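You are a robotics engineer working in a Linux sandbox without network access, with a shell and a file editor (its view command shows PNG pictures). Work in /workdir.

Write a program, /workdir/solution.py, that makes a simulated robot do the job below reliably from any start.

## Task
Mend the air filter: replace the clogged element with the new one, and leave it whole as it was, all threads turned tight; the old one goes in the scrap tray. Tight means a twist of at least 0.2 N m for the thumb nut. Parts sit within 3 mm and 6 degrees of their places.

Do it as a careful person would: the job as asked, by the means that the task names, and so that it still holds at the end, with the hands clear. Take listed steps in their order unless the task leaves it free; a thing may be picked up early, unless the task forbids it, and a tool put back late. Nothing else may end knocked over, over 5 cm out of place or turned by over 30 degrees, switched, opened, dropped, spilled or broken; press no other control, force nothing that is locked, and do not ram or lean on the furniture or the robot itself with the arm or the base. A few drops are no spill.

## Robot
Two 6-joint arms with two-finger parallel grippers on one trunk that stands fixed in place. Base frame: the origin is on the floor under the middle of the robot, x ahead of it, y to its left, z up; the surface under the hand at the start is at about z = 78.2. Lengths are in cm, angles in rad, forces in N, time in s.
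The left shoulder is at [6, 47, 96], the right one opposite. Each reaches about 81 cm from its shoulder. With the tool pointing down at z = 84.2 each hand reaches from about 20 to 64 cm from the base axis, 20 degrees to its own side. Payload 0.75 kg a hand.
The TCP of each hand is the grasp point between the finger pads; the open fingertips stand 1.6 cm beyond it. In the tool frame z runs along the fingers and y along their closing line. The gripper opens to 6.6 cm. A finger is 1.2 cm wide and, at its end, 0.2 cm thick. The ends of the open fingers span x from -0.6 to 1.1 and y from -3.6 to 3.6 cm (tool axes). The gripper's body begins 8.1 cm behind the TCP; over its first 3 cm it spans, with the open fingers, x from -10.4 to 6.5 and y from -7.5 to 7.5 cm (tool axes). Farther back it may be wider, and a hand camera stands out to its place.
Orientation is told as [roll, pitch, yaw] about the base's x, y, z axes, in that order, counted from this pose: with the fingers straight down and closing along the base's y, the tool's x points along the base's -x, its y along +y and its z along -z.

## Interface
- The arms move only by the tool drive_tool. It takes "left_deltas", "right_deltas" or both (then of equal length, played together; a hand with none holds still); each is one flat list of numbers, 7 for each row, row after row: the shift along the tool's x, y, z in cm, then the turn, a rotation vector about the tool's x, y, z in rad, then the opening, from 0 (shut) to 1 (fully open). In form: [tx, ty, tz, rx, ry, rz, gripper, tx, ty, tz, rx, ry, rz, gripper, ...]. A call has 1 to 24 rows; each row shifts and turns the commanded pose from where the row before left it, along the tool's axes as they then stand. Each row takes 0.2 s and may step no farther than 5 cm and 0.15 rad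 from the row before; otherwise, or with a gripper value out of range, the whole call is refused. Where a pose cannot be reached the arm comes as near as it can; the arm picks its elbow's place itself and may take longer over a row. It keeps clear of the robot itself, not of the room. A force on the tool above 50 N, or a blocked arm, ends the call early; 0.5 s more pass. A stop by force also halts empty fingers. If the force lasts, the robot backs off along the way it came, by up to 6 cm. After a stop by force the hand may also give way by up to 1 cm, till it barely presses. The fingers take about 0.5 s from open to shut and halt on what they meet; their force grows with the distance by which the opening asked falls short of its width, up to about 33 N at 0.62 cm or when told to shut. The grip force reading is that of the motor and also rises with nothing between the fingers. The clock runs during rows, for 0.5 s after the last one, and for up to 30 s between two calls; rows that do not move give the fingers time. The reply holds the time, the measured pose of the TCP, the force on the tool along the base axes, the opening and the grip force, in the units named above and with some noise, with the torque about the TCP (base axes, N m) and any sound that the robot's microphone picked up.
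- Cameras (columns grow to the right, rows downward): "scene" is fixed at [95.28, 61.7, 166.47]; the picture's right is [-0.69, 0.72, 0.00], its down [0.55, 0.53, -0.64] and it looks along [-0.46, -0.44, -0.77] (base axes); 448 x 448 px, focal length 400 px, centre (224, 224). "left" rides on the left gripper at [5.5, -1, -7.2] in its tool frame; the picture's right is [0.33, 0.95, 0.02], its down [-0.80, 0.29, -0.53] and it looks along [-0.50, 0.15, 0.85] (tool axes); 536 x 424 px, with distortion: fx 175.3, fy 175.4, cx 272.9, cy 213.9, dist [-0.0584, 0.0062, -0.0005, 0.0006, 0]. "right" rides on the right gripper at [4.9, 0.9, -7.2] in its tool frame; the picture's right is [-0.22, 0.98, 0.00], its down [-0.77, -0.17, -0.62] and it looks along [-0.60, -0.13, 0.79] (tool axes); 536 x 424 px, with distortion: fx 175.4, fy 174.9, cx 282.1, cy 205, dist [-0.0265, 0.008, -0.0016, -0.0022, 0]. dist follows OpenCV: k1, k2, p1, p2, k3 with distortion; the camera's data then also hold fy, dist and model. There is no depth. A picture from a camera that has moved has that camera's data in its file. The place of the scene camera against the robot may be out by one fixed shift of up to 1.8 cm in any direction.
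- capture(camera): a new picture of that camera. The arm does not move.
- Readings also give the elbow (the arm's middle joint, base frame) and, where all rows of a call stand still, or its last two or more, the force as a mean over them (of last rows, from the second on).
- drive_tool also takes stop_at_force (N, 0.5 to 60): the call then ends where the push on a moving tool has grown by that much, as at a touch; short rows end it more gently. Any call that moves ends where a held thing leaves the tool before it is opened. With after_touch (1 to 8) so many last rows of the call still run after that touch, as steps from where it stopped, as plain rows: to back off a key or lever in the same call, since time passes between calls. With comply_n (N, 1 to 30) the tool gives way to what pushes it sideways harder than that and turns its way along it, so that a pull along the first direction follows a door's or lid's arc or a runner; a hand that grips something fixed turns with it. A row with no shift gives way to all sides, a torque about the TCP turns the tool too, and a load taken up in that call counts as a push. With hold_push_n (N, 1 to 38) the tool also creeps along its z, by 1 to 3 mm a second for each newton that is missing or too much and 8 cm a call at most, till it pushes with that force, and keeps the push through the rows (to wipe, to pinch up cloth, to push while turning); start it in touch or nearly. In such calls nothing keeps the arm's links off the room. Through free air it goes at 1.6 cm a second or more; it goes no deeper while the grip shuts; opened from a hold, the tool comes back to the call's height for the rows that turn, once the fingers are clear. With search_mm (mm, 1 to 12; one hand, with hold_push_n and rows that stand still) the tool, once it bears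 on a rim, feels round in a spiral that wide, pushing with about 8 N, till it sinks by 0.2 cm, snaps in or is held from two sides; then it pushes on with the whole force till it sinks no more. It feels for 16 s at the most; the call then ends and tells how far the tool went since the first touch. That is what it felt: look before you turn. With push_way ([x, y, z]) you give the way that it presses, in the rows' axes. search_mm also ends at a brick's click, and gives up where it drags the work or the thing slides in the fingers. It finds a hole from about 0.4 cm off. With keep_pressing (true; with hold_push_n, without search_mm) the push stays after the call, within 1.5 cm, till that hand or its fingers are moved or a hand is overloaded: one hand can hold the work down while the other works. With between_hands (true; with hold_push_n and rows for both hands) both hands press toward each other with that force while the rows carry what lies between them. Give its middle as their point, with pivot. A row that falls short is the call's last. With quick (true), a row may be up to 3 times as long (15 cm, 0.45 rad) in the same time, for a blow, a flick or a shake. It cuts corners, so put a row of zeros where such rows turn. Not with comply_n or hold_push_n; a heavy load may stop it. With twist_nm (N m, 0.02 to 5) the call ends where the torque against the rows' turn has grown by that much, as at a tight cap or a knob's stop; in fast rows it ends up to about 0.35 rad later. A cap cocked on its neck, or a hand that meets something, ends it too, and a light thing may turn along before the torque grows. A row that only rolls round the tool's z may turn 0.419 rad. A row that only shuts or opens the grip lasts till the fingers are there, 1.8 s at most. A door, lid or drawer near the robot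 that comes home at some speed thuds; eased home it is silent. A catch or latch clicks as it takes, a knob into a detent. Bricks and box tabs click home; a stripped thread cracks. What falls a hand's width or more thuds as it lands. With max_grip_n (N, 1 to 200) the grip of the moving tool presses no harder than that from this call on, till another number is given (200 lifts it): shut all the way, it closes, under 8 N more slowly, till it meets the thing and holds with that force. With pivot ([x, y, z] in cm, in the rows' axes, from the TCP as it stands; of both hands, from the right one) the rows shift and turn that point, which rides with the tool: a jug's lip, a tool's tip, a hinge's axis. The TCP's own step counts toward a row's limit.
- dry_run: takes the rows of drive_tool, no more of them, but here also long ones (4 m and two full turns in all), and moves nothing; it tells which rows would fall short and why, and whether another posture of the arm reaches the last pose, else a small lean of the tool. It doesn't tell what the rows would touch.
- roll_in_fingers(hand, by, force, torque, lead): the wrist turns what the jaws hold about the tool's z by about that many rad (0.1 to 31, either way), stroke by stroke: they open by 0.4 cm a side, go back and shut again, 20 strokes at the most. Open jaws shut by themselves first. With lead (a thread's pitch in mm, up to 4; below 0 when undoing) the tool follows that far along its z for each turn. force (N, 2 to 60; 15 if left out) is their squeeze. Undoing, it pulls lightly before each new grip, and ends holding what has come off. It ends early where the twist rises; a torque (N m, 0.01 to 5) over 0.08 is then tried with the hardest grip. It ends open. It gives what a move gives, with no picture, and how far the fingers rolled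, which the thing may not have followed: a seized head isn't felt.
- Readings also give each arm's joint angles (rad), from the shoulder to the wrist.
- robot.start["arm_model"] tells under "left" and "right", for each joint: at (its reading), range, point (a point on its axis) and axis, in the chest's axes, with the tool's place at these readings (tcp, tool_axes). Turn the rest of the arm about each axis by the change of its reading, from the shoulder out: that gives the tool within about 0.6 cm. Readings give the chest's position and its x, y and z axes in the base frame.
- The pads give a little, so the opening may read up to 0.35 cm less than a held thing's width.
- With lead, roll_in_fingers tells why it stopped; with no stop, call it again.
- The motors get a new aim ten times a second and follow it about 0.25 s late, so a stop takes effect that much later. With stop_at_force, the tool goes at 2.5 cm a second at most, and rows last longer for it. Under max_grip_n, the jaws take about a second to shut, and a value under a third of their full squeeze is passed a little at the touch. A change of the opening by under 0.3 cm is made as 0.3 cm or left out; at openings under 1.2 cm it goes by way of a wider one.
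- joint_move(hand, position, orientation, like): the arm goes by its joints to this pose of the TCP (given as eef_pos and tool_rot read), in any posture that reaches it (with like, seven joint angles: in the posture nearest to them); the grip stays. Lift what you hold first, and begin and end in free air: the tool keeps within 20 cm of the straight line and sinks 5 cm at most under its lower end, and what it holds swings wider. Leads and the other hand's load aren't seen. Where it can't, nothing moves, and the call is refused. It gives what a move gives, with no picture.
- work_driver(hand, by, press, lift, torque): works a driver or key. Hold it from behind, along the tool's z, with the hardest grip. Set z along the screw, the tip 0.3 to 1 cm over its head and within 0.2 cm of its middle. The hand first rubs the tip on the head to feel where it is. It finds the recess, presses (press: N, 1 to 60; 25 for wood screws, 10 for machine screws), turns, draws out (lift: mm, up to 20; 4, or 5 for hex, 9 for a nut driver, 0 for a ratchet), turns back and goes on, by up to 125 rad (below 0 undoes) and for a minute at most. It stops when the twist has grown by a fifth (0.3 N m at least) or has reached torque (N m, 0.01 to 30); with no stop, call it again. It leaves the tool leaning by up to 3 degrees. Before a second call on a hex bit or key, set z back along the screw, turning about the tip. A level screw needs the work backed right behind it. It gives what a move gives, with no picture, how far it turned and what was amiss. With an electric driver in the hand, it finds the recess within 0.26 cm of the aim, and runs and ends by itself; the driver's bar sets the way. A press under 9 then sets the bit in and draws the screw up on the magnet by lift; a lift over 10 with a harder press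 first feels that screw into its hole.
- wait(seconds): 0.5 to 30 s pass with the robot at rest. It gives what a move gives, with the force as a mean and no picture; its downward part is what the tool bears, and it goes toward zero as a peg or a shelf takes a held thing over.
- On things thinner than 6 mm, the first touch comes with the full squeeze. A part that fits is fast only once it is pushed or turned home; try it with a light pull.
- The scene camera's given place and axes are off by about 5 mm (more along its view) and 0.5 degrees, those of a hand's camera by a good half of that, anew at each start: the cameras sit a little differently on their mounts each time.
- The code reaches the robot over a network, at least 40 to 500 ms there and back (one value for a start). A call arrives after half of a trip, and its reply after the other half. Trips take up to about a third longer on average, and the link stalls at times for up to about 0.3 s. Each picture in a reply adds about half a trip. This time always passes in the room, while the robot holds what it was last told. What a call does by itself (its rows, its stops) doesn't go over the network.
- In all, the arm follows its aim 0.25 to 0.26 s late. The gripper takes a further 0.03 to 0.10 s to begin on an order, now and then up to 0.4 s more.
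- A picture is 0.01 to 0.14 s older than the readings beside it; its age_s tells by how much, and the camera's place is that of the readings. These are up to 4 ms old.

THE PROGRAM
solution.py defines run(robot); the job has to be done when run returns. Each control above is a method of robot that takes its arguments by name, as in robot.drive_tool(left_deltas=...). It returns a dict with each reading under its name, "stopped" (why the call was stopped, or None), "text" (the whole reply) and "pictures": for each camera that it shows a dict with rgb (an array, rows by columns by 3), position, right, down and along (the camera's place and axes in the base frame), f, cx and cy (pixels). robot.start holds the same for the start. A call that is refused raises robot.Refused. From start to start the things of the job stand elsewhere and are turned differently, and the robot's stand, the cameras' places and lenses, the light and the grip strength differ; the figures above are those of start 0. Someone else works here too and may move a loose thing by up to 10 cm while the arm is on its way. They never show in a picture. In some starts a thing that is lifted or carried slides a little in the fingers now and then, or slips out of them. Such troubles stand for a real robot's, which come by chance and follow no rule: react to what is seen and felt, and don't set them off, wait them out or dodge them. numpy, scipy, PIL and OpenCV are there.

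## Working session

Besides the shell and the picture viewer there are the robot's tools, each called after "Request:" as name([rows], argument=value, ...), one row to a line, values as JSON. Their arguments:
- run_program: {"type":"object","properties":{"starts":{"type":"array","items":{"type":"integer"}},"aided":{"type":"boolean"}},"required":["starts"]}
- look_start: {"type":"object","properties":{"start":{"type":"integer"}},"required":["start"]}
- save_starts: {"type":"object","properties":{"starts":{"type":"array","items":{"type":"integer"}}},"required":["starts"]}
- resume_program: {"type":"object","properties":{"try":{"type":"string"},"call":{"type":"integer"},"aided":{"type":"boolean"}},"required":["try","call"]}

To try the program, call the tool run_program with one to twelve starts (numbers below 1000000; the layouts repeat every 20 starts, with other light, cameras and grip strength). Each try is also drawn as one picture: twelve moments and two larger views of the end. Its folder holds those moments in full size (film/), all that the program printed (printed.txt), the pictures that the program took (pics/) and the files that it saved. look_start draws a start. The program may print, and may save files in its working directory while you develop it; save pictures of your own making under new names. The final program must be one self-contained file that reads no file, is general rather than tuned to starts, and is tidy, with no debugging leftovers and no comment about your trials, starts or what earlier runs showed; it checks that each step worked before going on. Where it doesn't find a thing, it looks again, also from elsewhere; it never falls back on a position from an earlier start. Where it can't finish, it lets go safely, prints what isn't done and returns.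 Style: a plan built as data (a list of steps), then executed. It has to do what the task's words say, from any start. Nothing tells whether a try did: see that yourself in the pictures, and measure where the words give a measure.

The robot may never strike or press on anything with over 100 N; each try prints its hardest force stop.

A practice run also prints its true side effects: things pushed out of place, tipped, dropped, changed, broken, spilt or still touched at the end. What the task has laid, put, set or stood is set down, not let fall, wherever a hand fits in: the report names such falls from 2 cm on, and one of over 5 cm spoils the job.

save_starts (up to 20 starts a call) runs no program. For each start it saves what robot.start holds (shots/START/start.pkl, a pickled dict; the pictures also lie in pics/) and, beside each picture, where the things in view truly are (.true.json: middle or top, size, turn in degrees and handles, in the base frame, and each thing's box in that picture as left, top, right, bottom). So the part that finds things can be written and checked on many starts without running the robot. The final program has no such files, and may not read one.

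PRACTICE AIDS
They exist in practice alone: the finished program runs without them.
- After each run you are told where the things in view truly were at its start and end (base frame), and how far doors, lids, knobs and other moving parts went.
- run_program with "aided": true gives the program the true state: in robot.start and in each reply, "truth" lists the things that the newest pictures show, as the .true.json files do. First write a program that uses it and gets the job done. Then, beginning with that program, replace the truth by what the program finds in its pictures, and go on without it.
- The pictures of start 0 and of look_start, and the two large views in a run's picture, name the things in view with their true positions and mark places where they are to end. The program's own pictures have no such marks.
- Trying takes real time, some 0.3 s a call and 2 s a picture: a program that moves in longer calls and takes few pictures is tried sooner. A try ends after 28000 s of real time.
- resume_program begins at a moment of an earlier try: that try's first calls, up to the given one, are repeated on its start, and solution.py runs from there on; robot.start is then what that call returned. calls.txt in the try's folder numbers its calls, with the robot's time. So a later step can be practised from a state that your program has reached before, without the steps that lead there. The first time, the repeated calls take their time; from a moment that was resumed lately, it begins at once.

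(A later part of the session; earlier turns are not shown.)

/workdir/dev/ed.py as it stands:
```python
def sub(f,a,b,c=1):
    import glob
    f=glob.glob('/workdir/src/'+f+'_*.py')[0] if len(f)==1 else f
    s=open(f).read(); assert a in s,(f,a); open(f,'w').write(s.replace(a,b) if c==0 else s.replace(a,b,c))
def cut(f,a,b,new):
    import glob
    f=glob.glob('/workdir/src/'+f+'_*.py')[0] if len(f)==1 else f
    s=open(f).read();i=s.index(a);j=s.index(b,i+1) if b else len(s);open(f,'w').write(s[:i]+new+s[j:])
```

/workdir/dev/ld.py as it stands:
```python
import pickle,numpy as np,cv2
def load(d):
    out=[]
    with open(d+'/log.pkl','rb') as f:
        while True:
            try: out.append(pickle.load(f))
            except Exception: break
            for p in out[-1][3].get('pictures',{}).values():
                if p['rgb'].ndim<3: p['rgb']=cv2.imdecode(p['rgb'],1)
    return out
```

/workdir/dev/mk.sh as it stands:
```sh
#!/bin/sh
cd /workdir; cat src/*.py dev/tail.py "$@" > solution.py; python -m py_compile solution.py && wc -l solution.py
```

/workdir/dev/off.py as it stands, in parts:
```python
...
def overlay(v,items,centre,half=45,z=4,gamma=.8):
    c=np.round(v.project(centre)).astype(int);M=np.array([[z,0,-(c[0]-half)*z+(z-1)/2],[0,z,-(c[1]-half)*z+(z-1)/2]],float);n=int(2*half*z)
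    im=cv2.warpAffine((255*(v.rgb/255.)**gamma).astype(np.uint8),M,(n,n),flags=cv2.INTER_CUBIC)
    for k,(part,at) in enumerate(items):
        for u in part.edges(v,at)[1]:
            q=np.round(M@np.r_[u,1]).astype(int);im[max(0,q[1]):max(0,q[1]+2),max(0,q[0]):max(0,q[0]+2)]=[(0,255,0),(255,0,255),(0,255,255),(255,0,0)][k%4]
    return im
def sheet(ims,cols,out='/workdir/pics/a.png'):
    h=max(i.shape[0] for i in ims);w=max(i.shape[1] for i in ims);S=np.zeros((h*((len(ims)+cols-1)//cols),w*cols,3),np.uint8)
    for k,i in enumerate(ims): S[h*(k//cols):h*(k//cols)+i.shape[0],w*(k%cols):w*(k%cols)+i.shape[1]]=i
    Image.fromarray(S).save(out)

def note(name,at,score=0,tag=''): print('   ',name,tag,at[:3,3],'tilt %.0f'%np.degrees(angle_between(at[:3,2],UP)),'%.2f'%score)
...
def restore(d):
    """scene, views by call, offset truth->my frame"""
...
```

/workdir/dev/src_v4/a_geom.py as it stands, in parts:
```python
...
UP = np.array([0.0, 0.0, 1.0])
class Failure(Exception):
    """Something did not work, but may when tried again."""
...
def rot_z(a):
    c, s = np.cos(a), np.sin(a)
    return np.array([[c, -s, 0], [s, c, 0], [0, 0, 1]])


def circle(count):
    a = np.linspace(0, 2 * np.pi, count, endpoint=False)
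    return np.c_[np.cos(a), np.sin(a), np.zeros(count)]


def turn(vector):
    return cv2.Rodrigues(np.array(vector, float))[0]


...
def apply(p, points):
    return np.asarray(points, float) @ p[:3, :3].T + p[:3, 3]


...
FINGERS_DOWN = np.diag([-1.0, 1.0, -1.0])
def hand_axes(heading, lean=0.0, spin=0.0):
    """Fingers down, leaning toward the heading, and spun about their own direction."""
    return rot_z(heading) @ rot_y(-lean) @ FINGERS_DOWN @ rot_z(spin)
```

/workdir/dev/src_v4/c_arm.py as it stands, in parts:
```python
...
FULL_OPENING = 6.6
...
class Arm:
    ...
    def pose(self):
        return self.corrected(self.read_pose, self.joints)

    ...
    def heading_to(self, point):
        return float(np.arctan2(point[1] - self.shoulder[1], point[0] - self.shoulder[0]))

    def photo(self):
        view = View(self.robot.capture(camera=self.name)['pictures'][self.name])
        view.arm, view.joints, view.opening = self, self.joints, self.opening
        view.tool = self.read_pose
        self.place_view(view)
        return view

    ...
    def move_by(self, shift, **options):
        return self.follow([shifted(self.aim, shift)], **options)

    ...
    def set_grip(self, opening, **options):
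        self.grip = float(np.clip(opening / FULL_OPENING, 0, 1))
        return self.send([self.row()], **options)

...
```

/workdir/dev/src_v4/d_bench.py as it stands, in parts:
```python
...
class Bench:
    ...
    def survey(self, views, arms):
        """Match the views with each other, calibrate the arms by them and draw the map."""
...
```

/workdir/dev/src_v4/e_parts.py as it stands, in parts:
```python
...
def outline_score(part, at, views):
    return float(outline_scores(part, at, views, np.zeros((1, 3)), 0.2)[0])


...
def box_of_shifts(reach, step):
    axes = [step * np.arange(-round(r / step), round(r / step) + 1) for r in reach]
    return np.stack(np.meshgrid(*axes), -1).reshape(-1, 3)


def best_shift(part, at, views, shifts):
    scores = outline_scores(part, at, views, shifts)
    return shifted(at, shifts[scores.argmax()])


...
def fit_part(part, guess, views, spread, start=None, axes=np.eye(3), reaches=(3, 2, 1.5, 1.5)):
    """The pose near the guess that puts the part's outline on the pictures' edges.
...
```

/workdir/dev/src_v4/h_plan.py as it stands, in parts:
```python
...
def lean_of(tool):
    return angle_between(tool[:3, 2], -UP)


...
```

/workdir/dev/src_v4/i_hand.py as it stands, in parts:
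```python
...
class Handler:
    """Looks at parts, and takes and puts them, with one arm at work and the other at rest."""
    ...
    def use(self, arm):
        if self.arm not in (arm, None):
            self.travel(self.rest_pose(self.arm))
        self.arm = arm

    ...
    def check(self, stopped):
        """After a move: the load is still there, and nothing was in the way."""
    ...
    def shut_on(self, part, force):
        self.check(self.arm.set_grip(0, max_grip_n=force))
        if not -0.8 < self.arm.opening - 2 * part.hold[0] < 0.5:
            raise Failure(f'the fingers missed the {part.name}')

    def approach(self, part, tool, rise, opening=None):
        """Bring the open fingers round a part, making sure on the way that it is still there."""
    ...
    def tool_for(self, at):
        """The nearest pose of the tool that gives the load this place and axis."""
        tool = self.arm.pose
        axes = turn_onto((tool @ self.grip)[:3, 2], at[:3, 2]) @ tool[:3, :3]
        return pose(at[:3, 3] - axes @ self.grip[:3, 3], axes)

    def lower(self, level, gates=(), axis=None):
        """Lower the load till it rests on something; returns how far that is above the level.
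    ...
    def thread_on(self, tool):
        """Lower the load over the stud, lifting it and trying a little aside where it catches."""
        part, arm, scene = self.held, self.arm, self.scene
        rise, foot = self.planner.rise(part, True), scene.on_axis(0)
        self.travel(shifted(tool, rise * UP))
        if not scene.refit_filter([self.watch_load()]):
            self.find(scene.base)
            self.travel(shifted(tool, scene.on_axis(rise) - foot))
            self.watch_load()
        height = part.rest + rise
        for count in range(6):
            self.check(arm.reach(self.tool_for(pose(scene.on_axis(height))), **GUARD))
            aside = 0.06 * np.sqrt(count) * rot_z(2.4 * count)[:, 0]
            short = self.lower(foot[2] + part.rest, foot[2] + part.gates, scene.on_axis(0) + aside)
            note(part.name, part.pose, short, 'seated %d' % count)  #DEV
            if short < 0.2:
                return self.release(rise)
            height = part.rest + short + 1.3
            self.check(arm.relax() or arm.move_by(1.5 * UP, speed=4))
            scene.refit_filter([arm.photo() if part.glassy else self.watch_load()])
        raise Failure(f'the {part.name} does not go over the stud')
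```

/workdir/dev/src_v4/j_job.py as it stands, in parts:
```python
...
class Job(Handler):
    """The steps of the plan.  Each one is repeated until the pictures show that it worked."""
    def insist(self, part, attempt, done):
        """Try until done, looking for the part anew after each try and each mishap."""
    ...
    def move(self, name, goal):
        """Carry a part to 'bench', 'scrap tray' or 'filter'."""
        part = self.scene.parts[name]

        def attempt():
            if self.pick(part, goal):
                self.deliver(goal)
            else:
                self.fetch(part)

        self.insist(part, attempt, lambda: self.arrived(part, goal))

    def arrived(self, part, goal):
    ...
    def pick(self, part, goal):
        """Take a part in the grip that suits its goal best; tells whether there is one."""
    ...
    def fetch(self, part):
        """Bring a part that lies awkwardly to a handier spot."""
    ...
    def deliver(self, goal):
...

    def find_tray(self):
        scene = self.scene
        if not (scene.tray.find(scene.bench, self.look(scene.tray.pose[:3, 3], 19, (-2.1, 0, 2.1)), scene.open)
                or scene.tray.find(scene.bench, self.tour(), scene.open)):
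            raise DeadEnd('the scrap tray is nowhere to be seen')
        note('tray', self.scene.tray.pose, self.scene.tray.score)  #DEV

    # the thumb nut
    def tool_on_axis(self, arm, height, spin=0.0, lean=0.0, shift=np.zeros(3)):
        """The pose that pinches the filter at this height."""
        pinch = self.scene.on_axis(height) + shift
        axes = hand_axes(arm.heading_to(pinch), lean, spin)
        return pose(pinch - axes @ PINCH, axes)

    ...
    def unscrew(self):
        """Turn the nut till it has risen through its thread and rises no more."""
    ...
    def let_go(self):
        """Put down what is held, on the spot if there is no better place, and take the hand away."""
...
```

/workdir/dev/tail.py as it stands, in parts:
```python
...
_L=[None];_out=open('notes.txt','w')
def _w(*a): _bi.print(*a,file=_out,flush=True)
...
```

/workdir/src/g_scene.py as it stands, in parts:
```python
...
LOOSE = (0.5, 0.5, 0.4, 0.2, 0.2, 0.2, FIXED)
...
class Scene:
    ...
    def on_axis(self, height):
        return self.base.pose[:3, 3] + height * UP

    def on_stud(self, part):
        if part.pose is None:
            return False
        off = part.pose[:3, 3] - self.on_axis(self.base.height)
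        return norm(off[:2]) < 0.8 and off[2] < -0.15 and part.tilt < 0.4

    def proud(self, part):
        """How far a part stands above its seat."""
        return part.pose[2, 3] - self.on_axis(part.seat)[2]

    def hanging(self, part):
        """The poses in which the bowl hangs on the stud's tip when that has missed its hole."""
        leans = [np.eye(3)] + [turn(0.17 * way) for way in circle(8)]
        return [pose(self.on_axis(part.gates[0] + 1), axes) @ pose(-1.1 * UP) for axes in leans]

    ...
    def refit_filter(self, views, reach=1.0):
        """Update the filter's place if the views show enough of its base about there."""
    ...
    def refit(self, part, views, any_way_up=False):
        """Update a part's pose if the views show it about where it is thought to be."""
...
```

View /tmp/a.png

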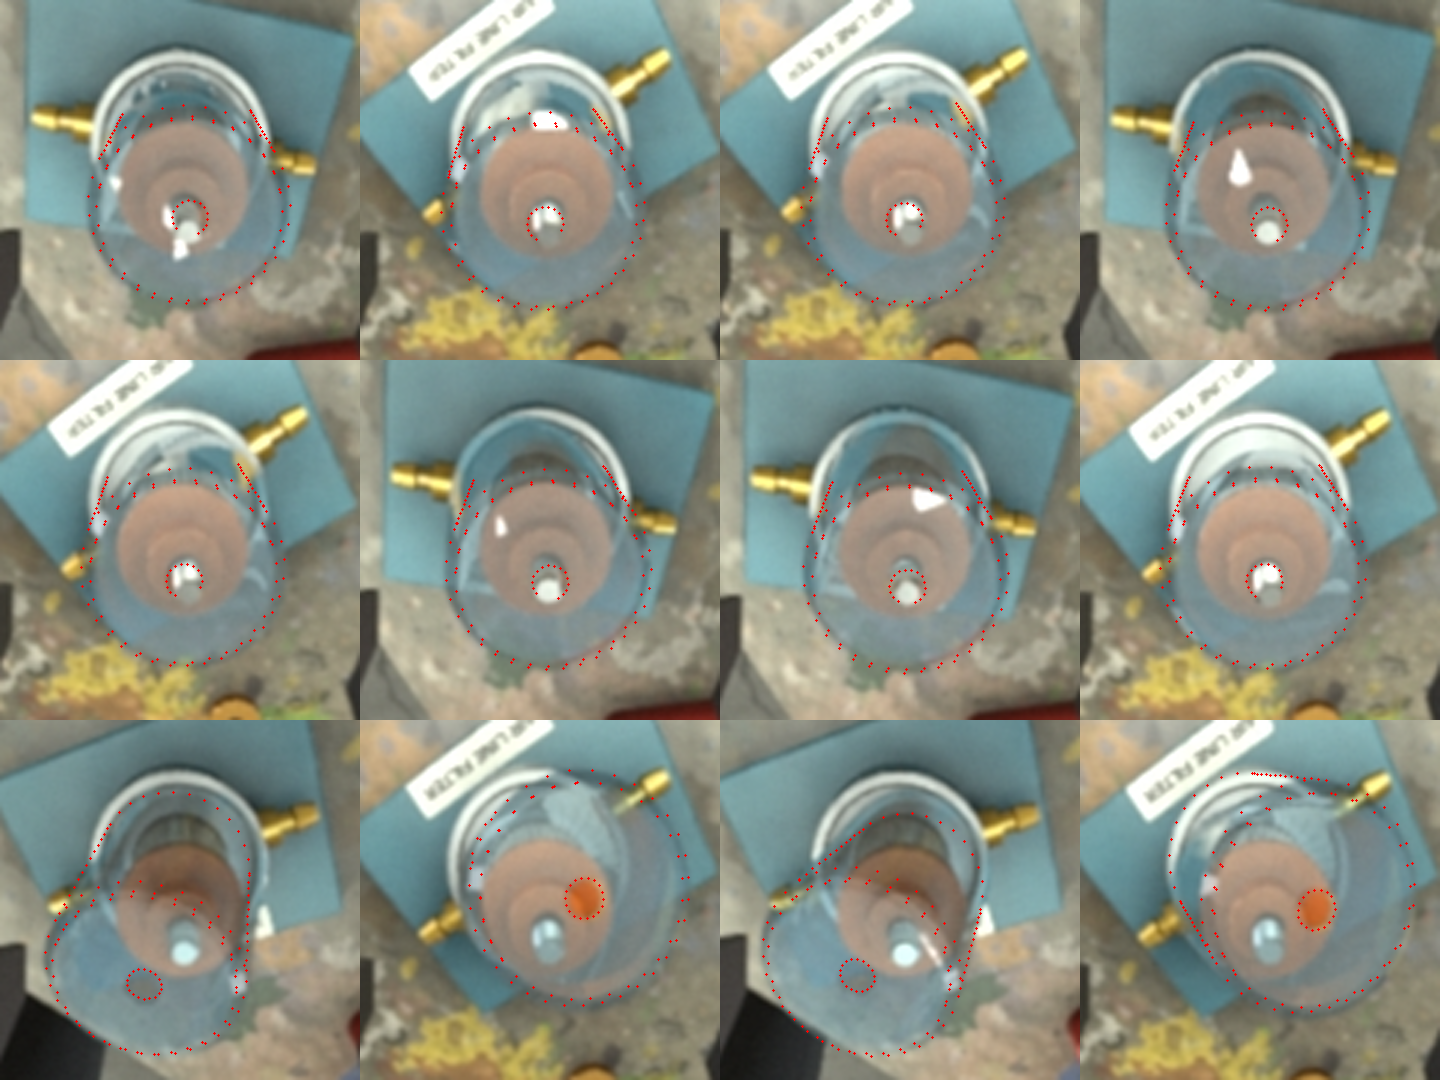

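```bash
cd /workdir/dev && cat > /tmp/e.py <<'EOF'
from ed import *
sub('g','''    def hanging(self, part):''','''    def on_lip(self, part):
        """Whether this is the bowl, with the stud through its hole but its rim on the base's lip."""
        return part.glassy and self.on_stud(part) and 0.2 < self.proud(part) < 0.8 and part.tilt < 0.12

    def hanging(self, part):''')
sub('i',"            if short < 0.2:\n","            if short < 0.2 or scene.on_lip(part):\n")
sub('j','''        part = self.scene.parts[name]

        def attempt():
            if self.pick(part, goal):
                self.deliver(goal)
            else:
                self.fetch(part)
''','''        part, worth_centring = self.scene.parts[name], itertools.cycle((True, True, False))

        def attempt():
            if not (goal == 'filter' and self.scene.on_lip(part) and next(worth_centring)):
                self.deliver(goal) if self.pick(part, goal) else self.fetch(part)
            if self.scene.on_lip(part):
                self.centre(part)
''')
sub('j','''    def find_tray(self):''','''    def centre(self, bowl):
        """Pinch the bowl low down, one way and then across, so that it leaves the base's lip and sinks in."""
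        for aside in (-0.8, 0.8):
            tools = [(arm, self.tool_on_axis(arm, bowl.seat + 2.3, lean=lean, aside=aside))
                     for arm in self.arms for lean in (0, 0.2, 0.4, 0.6)]
            cost, arm, tool = min(((self.planner.cost(arm, tool, 8, ignore=[bowl]) + lean_of(tool) - (arm is self.arm),
                                    arm, tool) for arm, tool in tools), key=first)
            if not np.isfinite(cost):
                raise Failure('no hand gets at the bowl')
            self.use(arm)
            self.approach(bowl, tool, 8)
            self.shut_on(bowl, 9)
            note('bowl', arm.photo().pose * 0 + tool @ pose(axes=FINGERS_DOWN), cost, 'pinched')  #DEV
            self.check(arm.set_grip(FULL_OPENING) or arm.move_by(8 * UP, speed=6))

    def find_tray(self):''')
sub('j','''    def tool_on_axis(self, arm, height, spin=0.0, lean=0.0, shift=np.zeros(3)):''','''    def tool_on_axis(self, arm, height, spin=0.0, lean=0.0, aside=0.0, shift=np.zeros(3)):''')
sub('j',"axes = hand_axes(arm.heading_to(pinch), lean, spin)","axes = hand_axes(arm.heading_to(pinch) + aside, lean, spin)")
EOF
PYTHONPATH=. python /tmp/e.py; cat > x12.py <<'EOF'
def _run(robot):
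    j=Job(robot);j.survey();sc=j.scene;rng=np.random.default_rng(int(sc.scale*1e5));b=sc.parts['bowl']
    z0=robot.truth['filter bowl']['centre'][2]
    def st(tag):
        t=robot.truth['filter bowl'];_w('C',tag,robot._n,'est %.2f %.2f'%(sc.proud(b),b.tilt),'true %.1f'%(t['centre'][2]-z0),t['tilt'])
    def wrong(hang):
        def f():
            if not j.pick(b,'filter'): return
            way=rot_z(rng.uniform(0,6.28))[:,0];H=b.height*UP
            if hang:
                j.lower=lambda level,gates=(),axis=None:Handler.lower(j,level+1.6,(),axis+rng.uniform(.35,.6)*way)*0
            else:
                j.tool_for=lambda at:Handler.tool_for(j,at@pose(H,turn(rng.uniform(.045,.08)*way))@pose(-H))
            try: j.deliver('filter')
            finally: j.__dict__.pop('lower',0);j.__dict__.pop('tool_for',0)
            st('released')
        j.insist(b,f,lambda:True);st('hung' if hang else 'lip')
        if not j.arrived(b,'filter'): j.move('bowl','filter');st('done')
    try:
        j.unscrew();j.move('thumb nut','bench')
        for h in (0,0,1,0,0,1): wrong(h)
    except DeadEnd as e: print('  DEAD %s'%e)
    j.let_go()
def print(*a): _w('[%d t%.0f r%.0f]'%(_L[0]._n,_L[0].t,_tm.time()-_L[0].t0),*a)
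EOF
./mk.sh dev/x12.py
```

```text
2162 solution.py
```

Request:
run_program(starts=[223,226,232,220], aided=true)

```text
start 223: the program ran to its end; ended at 1229 s after 805 calls; force stops 0; side effects: none; picture: runs/048_start223/film.png
truly, at the start (base frame, cm): air filter base middle [37.9, 10.4, 84.7], turned -27.0 degrees; new element middle [39.0, 32.8, 82.0], turned 95.0 degrees; element retainer middle [37.9, 10.4, 88.2], turned -27.0 degrees; filter bowl middle [37.9, 10.4, 86.0], turned -27.0 degrees; thumb nut middle [37.9, 10.4, 90.2], turned -27.0 degrees; clogged element middle [37.9, 10.4, 84.9], turned -27.0 degrees; scrap top [41.9, -10.1, 79.1], turned -99.0 degrees; scrap tray middle [41.9, -10.1, 80.2], turned -99.0 degrees; spares board middle [35.5, 31.7, 79.1], turned -75.0 degrees; used cotton swab middle [64.4, 31.2, 78.8], turned -81.0 degrees; air hose middle [68.5, 22.1, 79.5]
truly, at the end (base frame, cm): air filter base middle [37.7, 10.9, 84.7], turned -25.0 degrees; new element middle [39.0, 32.8, 82.0], turned 95.0 degrees; element retainer middle [37.7, 10.9, 88.2], turned -23.0 degrees; filter bowl middle [37.7, 10.9, 86.0], turned -153.0 degrees; clogged element middle [37.7, 10.9, 84.9], turned -24.0 degrees; scrap top [41.9, -10.1, 79.1], turned -99.0 degrees; spares board middle [35.5, 31.7, 79.1], turned -75.0 degrees; air filter leaflet middle [42.1, 65.3, 91.8], turned -78.0 degrees; scrap tray middle [41.9, -10.1, 80.2], turned -99.0 degrees
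truly, parts that move: airbrush needle stop turns from 0 (shut) to 360 (open) degrees: 0 at the start, 0 to 0 on the way, 0 at the end; airbrush air button slides from 0 (shut) to 2 (open) mm: -0 at the start, -0 to -0 on the way, -0 at the end

start 226: the program ran to its end; ended at 1389 s after 1065 calls; force stops 0; side effects: none; picture: runs/048_start226/film.png
truly, at the start (base frame, cm): air filter base middle [46.5, 6.6, 84.5], turned -63.0 degrees; new element middle [48.4, 24.0, 81.8], turned -82.0 degrees; element retainer middle [46.5, 6.6, 88.1], turned -63.0 degrees; filter bowl middle [46.5, 6.6, 85.8], turned -63.0 degrees; thumb nut middle [46.5, 6.6, 90.2], turned -63.0 degrees; clogged element middle [46.5, 6.6, 84.8], turned -63.0 degrees; scrap top [49.2, -16.4, 78.7], turned -77.0 degrees; spares board middle [48.4, 22.9, 78.8], turned -86.0 degrees; scrap tray middle [49.2, -16.4, 79.7], turned -77.0 degrees
truly, at the end (base frame, cm): air filter base middle [46.5, 6.6, 84.5], turned -63.0 degrees; new element middle [48.4, 24.0, 81.8], turned -82.0 degrees; element retainer middle [46.5, 6.5, 88.1], turned -63.0 degrees; filter bowl middle [46.7, 6.2, 87.3], turned -27.0 degrees; thumb nut middle [38.3, 16.4, 79.0], turned -167.0 degrees; clogged element middle [46.4, 6.6, 84.8], turned -63.0 degrees; scrap top [49.2, -16.4, 78.7], turned -77.0 degrees; air filter leaflet middle [41.3, 58.1, 92.4], turned -79.0 degrees; spares board middle [48.4, 22.9, 78.8], turned -86.0 degrees; scrap tray middle [49.2, -16.4, 79.7], turned -77.0 degrees
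truly, parts that move: airbrush needle stop turns from 0 (shut) to 360 (open) degrees: 0 at the start, 0 to 0 on the way, 0 at the end; airbrush air button slides from 0 (shut) to 2 (open) mm: -0 at the start, -0 to -0 on the way, -0 at the end

start 232: the program ran to its end; ended at 1237 s after 968 calls; force stops 0; side effects: none; picture: runs/048_start232/film.png
truly, at the start (base frame, cm): air filter base middle [42.5, 1.5, 83.8], turned -117.0 degrees; new element middle [45.4, 30.2, 81.0], turned 35.0 degrees; element retainer middle [42.5, 1.5, 87.5], turned -117.0 degrees; filter bowl middle [42.5, 1.5, 85.2], turned -117.0 degrees; thumb nut middle [42.5, 1.5, 89.6], turned -117.0 degrees; clogged element middle [42.5, 1.5, 84.1], turned -117.0 degrees; scrap top [50.8, -15.1, 77.9], turned -80.0 degrees; spares board middle [43.3, 28.7, 78.0], turned -101.0 degrees; scrap tray middle [50.8, -15.1, 79.1], turned -80.0 degrees; airbrush needle stop middle [65.4, -21.8, 78.1], turned to 0.0 degrees (shut 0.0, open 360.0); used cotton swab middle [66.0, 27.5, 77.7], turned -82.0 degrees
truly, at the end (base frame, cm): air filter base middle [40.6, 3.6, 83.8], turned -117.0 degrees; new element middle [45.4, 30.2, 81.0], turned 35.0 degrees; element retainer middle [40.6, 3.6, 87.5], turned -112.0 degrees; filter bowl middle [40.6, 3.6, 85.2], turned -140.0 degrees; thumb nut middle [48.1, 14.1, 78.3], turned 76.0 degrees; clogged element middle [40.6, 3.6, 84.1], turned -116.0 degrees; scrap top [50.8, -15.1, 77.9], turned -80.0 degrees; spares board middle [43.3, 28.7, 78.0], turned -101.0 degrees; air filter leaflet middle [47.8, 63.7, 91.4], turned -87.0 degrees
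truly, parts that move: airbrush needle stop turns from 0 (shut) to 360 (open) degrees: 0 at the start, 0 to 0 on the way, 0 at the end; airbrush air button slides from 0 (shut) to 2 (open) mm: -0 at the start, -0 to -0 on the way, -0 at the end

start 220: the program ran to its end; ended at 1145 s after 914 calls; force stops 0; side effects: none; picture: runs/048_start220/film.png
truly, at the start (base frame, cm): air filter base middle [46.9, -10.9, 84.3], turned -80.0 degrees; new element middle [37.7, 13.9, 81.6], turned -164.0 degrees; element retainer middle [46.9, -10.9, 87.9], turned -80.0 degrees; filter bowl middle [46.9, -10.9, 85.6], turned -80.0 degrees; thumb nut middle [46.9, -10.9, 89.9], turned -80.0 degrees; clogged element middle [46.9, -10.9, 84.6], turned -80.0 degrees; scrap top [41.7, -28.2, 78.6], turned -126.0 degrees; spares board middle [35.7, 16.1, 78.7], turned -92.0 degrees; scrap tray middle [41.7, -28.2, 79.6], turned -126.0 degrees
truly, at the end (base frame, cm): air filter base middle [46.8, -11.1, 84.3], turned -75.0 degrees; new element middle [37.7, 13.9, 81.6], turned -164.0 degrees; element retainer middle [46.7, -11.1, 87.9], turned -75.0 degrees; filter bowl middle [46.8, -11.0, 85.6], turned -45.0 degrees; thumb nut middle [36.0, -4.9, 78.9], turned 29.0 degrees; clogged element middle [46.7, -11.1, 84.6], turned -75.0 degrees; scrap top [41.7, -28.2, 78.6], turned -126.0 degrees; air filter leaflet middle [38.8, 49.0, 91.4], turned -94.0 degrees; scrap tray middle [41.7, -28.2, 79.6], turned -126.0 degrees; spares board middle [35.7, 16.1, 78.7], turned -92.0 degrees
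truly, parts that move: airbrush needle stop turns from 0 (shut) to 360 (open) degrees: 0 at the start, 0 to 0 on the way, 0 at the end; airbrush air button slides from 0 (shut) to 2 (open) mm: -0 at the start, -0 to -0 on the way, -0 at the end
```

```bash
cd /workdir; for d in runs/048_*; do echo == $d; grep -E "^C |pinched|bowl seated|^\[|Trace|Error" $d/notes.txt | sed -E 's/\[ ?[0-9.-]+ +[0-9.-]+ +[0-9.-]+ *\]//; s/yaw.*//; s/ +/ /g' | cut -c1-120; done
```

```text
== runs/048_start220
 308 bowl seated 0 tilt 2 0.25 | true [46.8, -11.1] z0 82.4 tilt 2 
C released 311 est 0.33 0.03 true 0.4 2
C lip 317 est 0.18 0.00 true 0.4 2
 352 bowl seated 0 tilt 2 0.27 | true [46.7, -11.3] z0 82.4 tilt 4 
C released 355 est 0.38 0.04 true 0.5 5
C lip 361 est 0.28 0.00 true 0.5 5
 370 bowl pinched tilt 0 -0.75 | true [46.7, -11.1] z0 82.4 tilt 3 
 385 bowl pinched tilt 0 -0.75 | true [46.8, -11.1] z0 82.4 tilt 0 
C done 393 est 0.17 0.00 true 0.4 2
 423 bowl seated 0 tilt 1 -0.00 | true [47.2, -11.2] z0 83.3 tilt 6 
C released 426 est 1.52 0.02 true 1.5 16
C hung 432 est 1.41 0.19 true 1.5 16
 467 bowl seated 0 tilt 1 0.34 | true [46.9, -11.3] z0 82.4 tilt 4 
 478 bowl pinched tilt 0 -0.75 | true [46.9, -11.1] z0 82.4 tilt 3 
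 489 bowl pinched tilt 0 -0.75 | true [46.7, -11.1] z0 82.1 tilt 0 
C done 497 est -0.13 0.00 true 0.0 0
 537 bowl seated 0 tilt 3 0.20 | true [46.8, -11.1] z0 82.3 tilt 2 
C released 540 est 0.34 0.05 true 0.4 2
C lip 546 est 0.25 0.00 true 0.4 2
 556 bowl pinched tilt 0 -0.75 | true [46.7, -11.2] z0 82.4 tilt 0 
 566 bowl pinched tilt 0 -0.75 | true [46.7, -11.1] z0 82.3 tilt 2 
 582 bowl pinched tilt 0 -0.75 | true [46.8, -11.2] z0 82.3 tilt 1 
 591 bowl pinched tilt 0 -0.75 | true [46.7, -11.1] z0 82.1 tilt 0 
C done 599 est -0.08 0.00 true 0.0 0
 637 bowl seated 0 tilt 2 0.24 | true [46.9, -11.0] z0 82.4 tilt 1 
C released 640 est 0.33 0.03 true 0.4 2
C lip 646 est 0.22 0.00 true 0.4 2
 654 bowl pinched tilt 0 -0.75 | true [46.8, -11.1] z0 82.3 tilt 2 
 663 bowl pinched tilt 0 -0.75 | true [46.8, -11.1] z0 82.3 tilt 2 
C done 671 est 0.20 0.00 true 0.4 2
 701 bowl seated 0 tilt 1 -0.00 | true [46.5, -11.3] z0 83.7 tilt 1 
C released 704 est 1.62 0.02 true 1.6 7
C hung 710 est 0.66 0.00 true 1.6 7
 720 bowl pinched tilt 0 -0.75 | true [46.5, -11.4] z0 83.5 tilt 3 
 729 bowl pinched tilt 0 -0.75 | true [46.5, -11.4] z0 83.2 tilt 8 
 763 bowl seated 0 tilt 3 4.51 | true [47.6, -11.2] z0 87.0 tilt 6 
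 777 bowl seated 1 tilt 1 0.96 | true [46.8, -11.1] z0 83.3 tilt 6 
 789 bowl seated 2 tilt 1 1.00 | true [46.9, -11.1] z0 83.3 tilt 6 
 801 bowl seated 3 tilt 1 0.98 | true [47.0, -11.0] z0 83.3 tilt 6 
 812 bowl seated 4 tilt 1 0.99 | true [46.9, -11.0] z0 83.3 tilt 6 
 824 bowl seated 5 tilt 1 0.96 | true [47.0, -11.1] z0 83.3 tilt 6 
[827 t1042 r1522] the bowl does not go over the stud
 898 bowl seated 0 tilt 0 -0.06 | true [46.8, -11.0] z0 82.1 tilt 0 
C done 907 est -0.15 0.00 true 0.0 0
== runs/048_start223
 310 bowl seated 0 tilt 4 1.16 | true [37.7, 11.0] z0 83.7 tilt 6 
 325 bowl seated 1 tilt 3 0.08 | true [37.6, 11.1] z0 82.7 tilt 5 
C released 328 est 0.22 0.04 true 0.5 5
C lip 334 est 0.43 0.00 true 0.5 5
 346 bowl pinched tilt 0 -0.76 | true [37.7, 11.1] z0 82.7 tilt 5 
 357 bowl pinched tilt 0 -0.76 | true [37.6, 10.9] z0 82.8 tilt 3 
 376 bowl pinched tilt 0 -0.76 | true [37.7, 10.9] z0 82.7 tilt 1 
 386 bowl pinched tilt 0 -0.76 | true [37.7, 10.9] z0 82.4 tilt 0 
C done 394 est -0.01 0.00 true 0.0 0
 427 bowl seated 0 tilt 4 1.28 | true [37.8, 10.7] z0 83.9 tilt 3 
 442 bowl seated 1 tilt 3 0.21 | true [37.5, 11.0] z0 82.8 tilt 5 
C released 445 est 0.37 0.05 true 0.5 5
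C lip 451 est 0.33 0.00 true 0.5 5
 459 bowl pinched tilt 0 -0.76 | true [37.7, 10.9] z0 82.7 tilt 1 
 468 bowl pinched tilt 0 -0.76 | true [37.7, 10.9] z0 82.4 tilt 0 
C done 476 est -0.09 0.00 true 0.0 0
 508 bowl seated 0 tilt 1 -0.00 | true [37.5, 11.2] z0 84.0 tilt 1 
C released 511 est 1.56 0.02 true 1.5 7
C hung 517 est 1.39 0.00 true 1.5 7
 554 bowl seated 0 tilt 1 0.26 | true [37.6, 11.0] z0 82.7 tilt 4 
 565 bowl pinched tilt 0 -0.76 | true [37.7, 11.0] z0 82.8 tilt 4 
 575 bowl pinched tilt 0 -0.76 | true [37.7, 11.0] z0 82.8 tilt 3 
 592 bowl pinched tilt 0 -0.76 | true [37.6, 11.0] z0 82.8 tilt 3 
 602 bowl pinched tilt 0 -0.76 | true [37.6, 10.9] z0 82.7 tilt 2 
C done 610 est -0.07 0.00 true 0.0 0
[626 t960 r1355] the left arm stopped: stopped in row 11 (left hand): the held thing left the tool; the commanded pose i
[628 t963 r1358] the bowl slipped out of the fingers
C lip 642 est -0.01 0.00 true 0.0 0
 679 bowl seated 0 tilt 2 0.08 | true [37.8, 10.8] z0 82.8 tilt 0 
C released 682 est 0.21 0.04 true 0.3 2
C lip 688 est 0.33 0.00 true 0.3 2
 695 bowl pinched tilt 0 -0.76 | true [37.7, 10.9] z0 82.7 tilt 1 
 705 bowl pinched tilt 0 -0.76 | true [37.7, 10.8] z0 82.4 tilt 0 
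C done 713 est -0.18 0.00 true 0.0 0
 744 bowl seated 0 tilt 1 -0.00 | true [38.2, 10.9] z0 84.0 tilt 1 
C released 747 est 1.56 0.02 true 1.6 7
C hung 753 est 1.53 0.15 true 1.6 7
 789 bowl seated 0 tilt 0 -0.08 | true [37.8, 10.9] z0 82.4 tilt 0 
C done 798 est -0.02 0.00 true 0.0 0
== runs/048_start226
 298 bowl seated 0 tilt 3 -0.11 | true [46.5, 6.6] z0 82.2 tilt 0 
C released 301 est 0.03 0.04 true 0.0 0
C lip 307 est -0.01 0.00 true 0.0 0
[316 t392 r692] the left arm stopped: stopped in row 14 (left hand): the held thing left the tool; the commanded pose is
[318 t394 r694] the bowl slipped out of the fingers
C lip 332 est 0.35 0.00 true 0.4 2
 341 bowl pinched tilt 11 -0.28 | true [46.4, 6.6] z0 82.5 tilt 2 
 353 bowl pinched tilt 23 -0.07 | true [46.5, 6.6] z0 82.6 tilt 0 
C done 361 est -0.00 0.00 true 0.0 0
[369 t460 r764] the left arm stopped: stopped in row 8 (left hand): the held thing left the tool; the commanded pose is 
[371 t463 r766] the bowl slipped out of the fingers
C hung 385 est 0.40 0.00 true 0.6 5
 393 bowl pinched tilt 34 0.09 | true [46.4, 6.6] z0 82.6 tilt 0 
 404 bowl pinched tilt 23 -0.07 | true [46.5, 6.7] z0 82.2 tilt 0 
C done 412 est -0.01 0.00 true 0.0 0
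 448 bowl seated 0 tilt 2 0.25 | true [46.5, 6.5] z0 82.5 tilt 1 
C released 451 est 0.36 0.03 true 0.4 2
C lip 457 est 0.37 0.00 true 0.4 2
 464 bowl pinched tilt 34 0.09 | true [46.5, 6.6] z0 82.6 tilt 0 
 475 bowl pinched tilt 23 -0.07 | true [46.4, 6.6] z0 82.5 tilt 2 
 490 bowl pinched tilt 34 0.09 | true [46.5, 6.6] z0 82.6 tilt 0 
 503 bowl pinched tilt 23 -0.07 | true [46.4, 6.6] z0 82.5 tilt 0 
C done 511 est -0.03 0.00 true 0.0 0
 540 bowl seated 0 tilt 6 4.92 | true [47.3, 6.6] z0 87.5 tilt 3 
 554 bowl seated 1 tilt 2 1.18 | true [46.3, 6.6] z0 83.5 tilt 7 
 570 bowl seated 2 tilt 2 0.10 | true [46.2, 6.5] z0 82.5 tilt 5 
C released 573 est 0.25 0.04 true 0.6 5
C lip 579 est 0.45 0.03 true 0.6 5
 588 bowl pinched tilt 34 0.09 | true [46.5, 6.6] z0 82.6 tilt 1 
 600 bowl pinched tilt 23 -0.07 | true [46.4, 6.6] z0 82.2 tilt 0 
C done 608 est -0.00 0.00 true 0.0 0
 638 bowl seated 0 tilt 2 -0.00 | true [46.7, 6.2] z0 83.3 tilt 9 
C released 641 est 1.60 0.04 true 1.5 16
C hung 755 est -0.83 1.59 true 1.5 16
[763 t975 r1378] the fingers missed the bowl
[787 t1008 r1403] the fingers missed the bowl
[809 t1039 r1428] the fingers missed the bowl
[1058 t1380 r1895] DEAD the bowl is nowhere to be seen
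== runs/048_start232
 311 bowl seated 0 tilt 2 0.43 | true [40.7, 3.6] z0 81.8 tilt 2 
C released 314 est 0.52 0.04 true 0.3 2
C lip 320 est 0.39 0.00 true 0.3 2
 329 bowl pinched tilt 0 -0.31 | true [40.6, 3.6] z0 81.8 tilt 2 
 341 bowl pinched tilt 0 -0.32 | true [40.7, 3.6] z0 81.5 tilt 0 
C done 349 est -0.02 0.00 true 0.0 0
[372 t477 r803] the bowl slipped out of the fingers
C lip 386 est 1.69 0.14 true 1.6 8
 423 bowl seated 0 tilt 0 0.01 | true [40.7, 3.6] z0 81.5 tilt 0 
C done 432 est -0.06 0.00 true 0.0 0
 469 bowl seated 0 tilt 1 0.00 | true [40.8, 3.8] z0 83.1 tilt 2 
C released 472 est 1.69 0.01 true 1.6 8
C hung 478 est 1.69 0.14 true 1.6 8
 515 bowl seated 0 tilt 1 0.39 | true [40.7, 3.5] z0 81.8 tilt 1 
 532 bowl pinched tilt 0 -0.31 | true [40.6, 3.6] z0 81.8 tilt 1 
 542 bowl pinched tilt 0 -0.31 | true [40.6, 3.7] z0 81.5 tilt 0 
C done 550 est -0.07 0.00 true 0.0 0
 586 bowl seated 0 tilt 3 0.44 | true [40.8, 3.6] z0 81.9 tilt 3 
C released 589 est 0.56 0.05 true 0.5 3
C lip 595 est 0.51 0.05 true 0.5 3
 605 bowl pinched tilt 0 -0.31 | true [40.6, 3.7] z0 81.9 tilt 3 
 614 bowl pinched tilt 0 -0.31 | true [40.6, 3.5] z0 81.8 tilt 0 
 631 bowl pinched tilt 0 -0.31 | true [40.6, 3.6] z0 81.7 tilt 2 
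 641 bowl pinched tilt 0 -0.32 | true [40.7, 3.5] z0 81.8 tilt 1 
C done 649 est -0.06 0.00 true 0.0 0
 681 bowl seated 0 tilt 5 1.61 | true [40.8, 3.6] z0 82.8 tilt 6 
 692 bowl seated 1 tilt 5 1.60 | true [40.9, 3.4] z0 82.9 tilt 4 
 704 bowl seated 2 tilt 5 1.61 | true [40.9, 3.4] z0 82.9 tilt 5 
 716 bowl seated 3 tilt 5 1.58 | true [41.0, 3.6] z0 82.9 tilt 5 
 730 bowl seated 4 tilt 2 0.61 | true [40.4, 3.7] z0 81.7 tilt 6 
C released 733 est 0.76 0.04 true 0.5 6
C lip 739 est 0.50 0.00 true 0.5 6
 748 bowl pinched tilt 0 -0.31 | true [40.7, 3.7] z0 81.8 tilt 3 
 758 bowl pinched tilt 0 -0.32 | true [40.6, 3.6] z0 81.8 tilt 3 
 780 bowl pinched tilt 0 -0.30 | true [40.6, 3.6] z0 81.8 tilt 1 
 790 bowl pinched tilt 0 -0.31 | true [40.6, 3.6] z0 81.8 tilt 2 
 833 bowl seated 0 tilt 0 0.06 | true [40.7, 3.5] z0 81.5 tilt 0 
C done 842 est -0.06 0.00 true 0.0 0
 872 bowl seated 0 tilt 2 -0.00 | true [40.5, 3.1] z0 82.7 tilt 7 
C released 875 est 1.63 0.03 true 1.6 10
C hung 881 est 1.69 0.16 true 1.6 10
 925 bowl seated 0 tilt 1 0.29 | true [40.7, 3.6] z0 81.8 tilt 2 
 936 bowl pinched tilt 0 -0.31 | true [40.6, 3.6] z0 81.8 tilt 2 
 953 bowl pinched tilt 0 -0.31 | true [40.6, 3.6] z0 81.5 tilt 1 
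C done 961 est -0.08 0.00 true 0.0 0
```

```bash
cd /workdir && python dev/final.py >/dev/null; cat > dev/hc.py <<'EOF'
from off import *
import off,re
off.note=lambda *a:None
ims=[]
for d,ns in(('runs/048_start220',(710,)),('runs/048_start226',(648,))):
    sc,V,o=restore(d);P=sc.parts;P['thumb nut'].pose=None;b=P['bowl']
    for n in ns:
        vs=[V[k] for k in sorted(V) if k<=n][-2:];print(d,[v.call for v in vs],sc.refit_filter(vs),vs[-1].truth['filter bowl']['centre']-np.array(vs[-1].truth['air filter base']['centre']))
        b.pose=pose(sc.on_axis(b.seat+1.6));ok=sc.refit(b,vs);p0=b.pose;print(ok,b.middle-sc.on_axis(b.seat+b.height/2),b.tilt,outline_score(b,p0,vs))
        h=[]
        for t in(0,.13,.2,.28):
          for w in circle(12 if t else 1):
            at=pose(sc.on_axis(b.gates[0]+1),turn(t*w))@pose(-1.1*UP)
            g=fit_part(b,best_shift(b,at,vs,box_of_shifts((.5,.5,0),.125)),vs,LOOSE,reaches=(4,3,2,1.5,1.5))[0];h.append((outline_score(b,g,vs),t,g))
        h.sort(key=lambda x:-x[0])
        for s,t,g in h[:4]: print('  %.2f'%s,t,apply(g,b.height/2*UP)-sc.on_axis(b.seat+b.height/2),g[:2,2])
        for v in vs: ims+=[overlay(v,[],sc.on_axis(9),65,2.7),overlay(v,[(b,p0),(b,h[0][2])],sc.on_axis(9),65,2.7)]
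sheet(ims,4,'/tmp/a.png')
EOF
python dev/hc.py; grep -A12 "C released 641" runs/048_start226/notes.txt | cut -c1-110
```

```text
runs/048_start220 [707, 710] True [0.  0.  2.9]
True [ 0.07 -0.3   0.65] 1.6739781701547214e-06 0.379102262547865
  0.41 0.13 [0.07 0.02 1.41] [-0.1  -0.07]
  0.41 0.13 [0.03 0.03 1.42] [-0.09 -0.08]
  0.40 0.13 [-0.36  0.25  1.32] [ 0.03 -0.13]
  0.39 0.13 [ 0.11 -0.3   1.45] [-0.11  0.02]
runs/048_start226 [644, 647] True [ 0.2 -0.4  2.8]
True [ 0.35 -0.52  1.4 ] 0.19885445824859857 0.3858985030339385
  0.45 0.2 [ 0.44 -0.41  1.42] [ 0.14 -0.2 ]
  0.44 0.2 [ 0.22 -0.57  1.41] [ 0.21 -0.16]
  0.44 0.28 [ 0.21 -0.57  1.41] [ 0.21 -0.15]
  0.43 0.28 [ 0.5  -0.27  1.43] [ 0.13 -0.24]
C released 641 est 1.60 0.04 true 1.5 16
    647 bowl 2 [46.86  5.72 83.66] tilt 0 0.25 | true [46.7, 6.2] z0 82.9 tilt 16 yaw -27.0
    659 bowl search 2 [21.06  4.23 86.03] tilt 145 0.14 | true [46.7, 6.2] z0 82.9 tilt 16 yaw -27.0
    659 bowl search 3 [31.85  8.92 86.06] tilt 158 0.20 | true [46.7, 6.2] z0 82.9 tilt 16 yaw -27.0
    659 bowl search 2 [32.57  9.28 80.72] tilt 69 0.15 | true [46.7, 6.2] z0 82.9 tilt 16 yaw -27.0
    659 bowl search 3 [31.78  8.91 85.86] tilt 158 0.20 | true [46.7, 6.2] z0 82.9 tilt 16 yaw -27.0
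    659 bowl search 3 [ 57.62 -10.82  83.23] tilt 111 0.14 | true [46.7, 6.2] z0 82.9 tilt 16 yaw -27.0
    659 bowl search 3 [33.68  2.22 80.53] tilt 69 0.18 | true [46.7, 6.2] z0 82.9 tilt 16 yaw -27.0
    666 bowl 2 [31.21  9.43 86.43] tilt 158 0.04 | true [46.7, 6.2] z0 82.9 tilt 16 yaw -27.0
    672 bowl 2 [31.3   8.19 86.  ] tilt 158 0.04 | true [46.7, 6.2] z0 82.9 tilt 16 yaw -27.0
    680 bowl 2 [33.67  2.12 80.14] tilt 70 -0.18 | true [46.7, 6.2] z0 82.9 tilt 16 yaw -27.0
    740 bowl search 6 [29.19 10.3  81.11] tilt 91 0.20 | true [46.7, 6.2] z0 82.9 tilt 16 yaw -27.0
    740 bowl search 6 [22.3   9.5  81.15] tilt 90 0.11 | true [46.7, 6.2] z0 82.9 tilt 16 yaw -27.0
```

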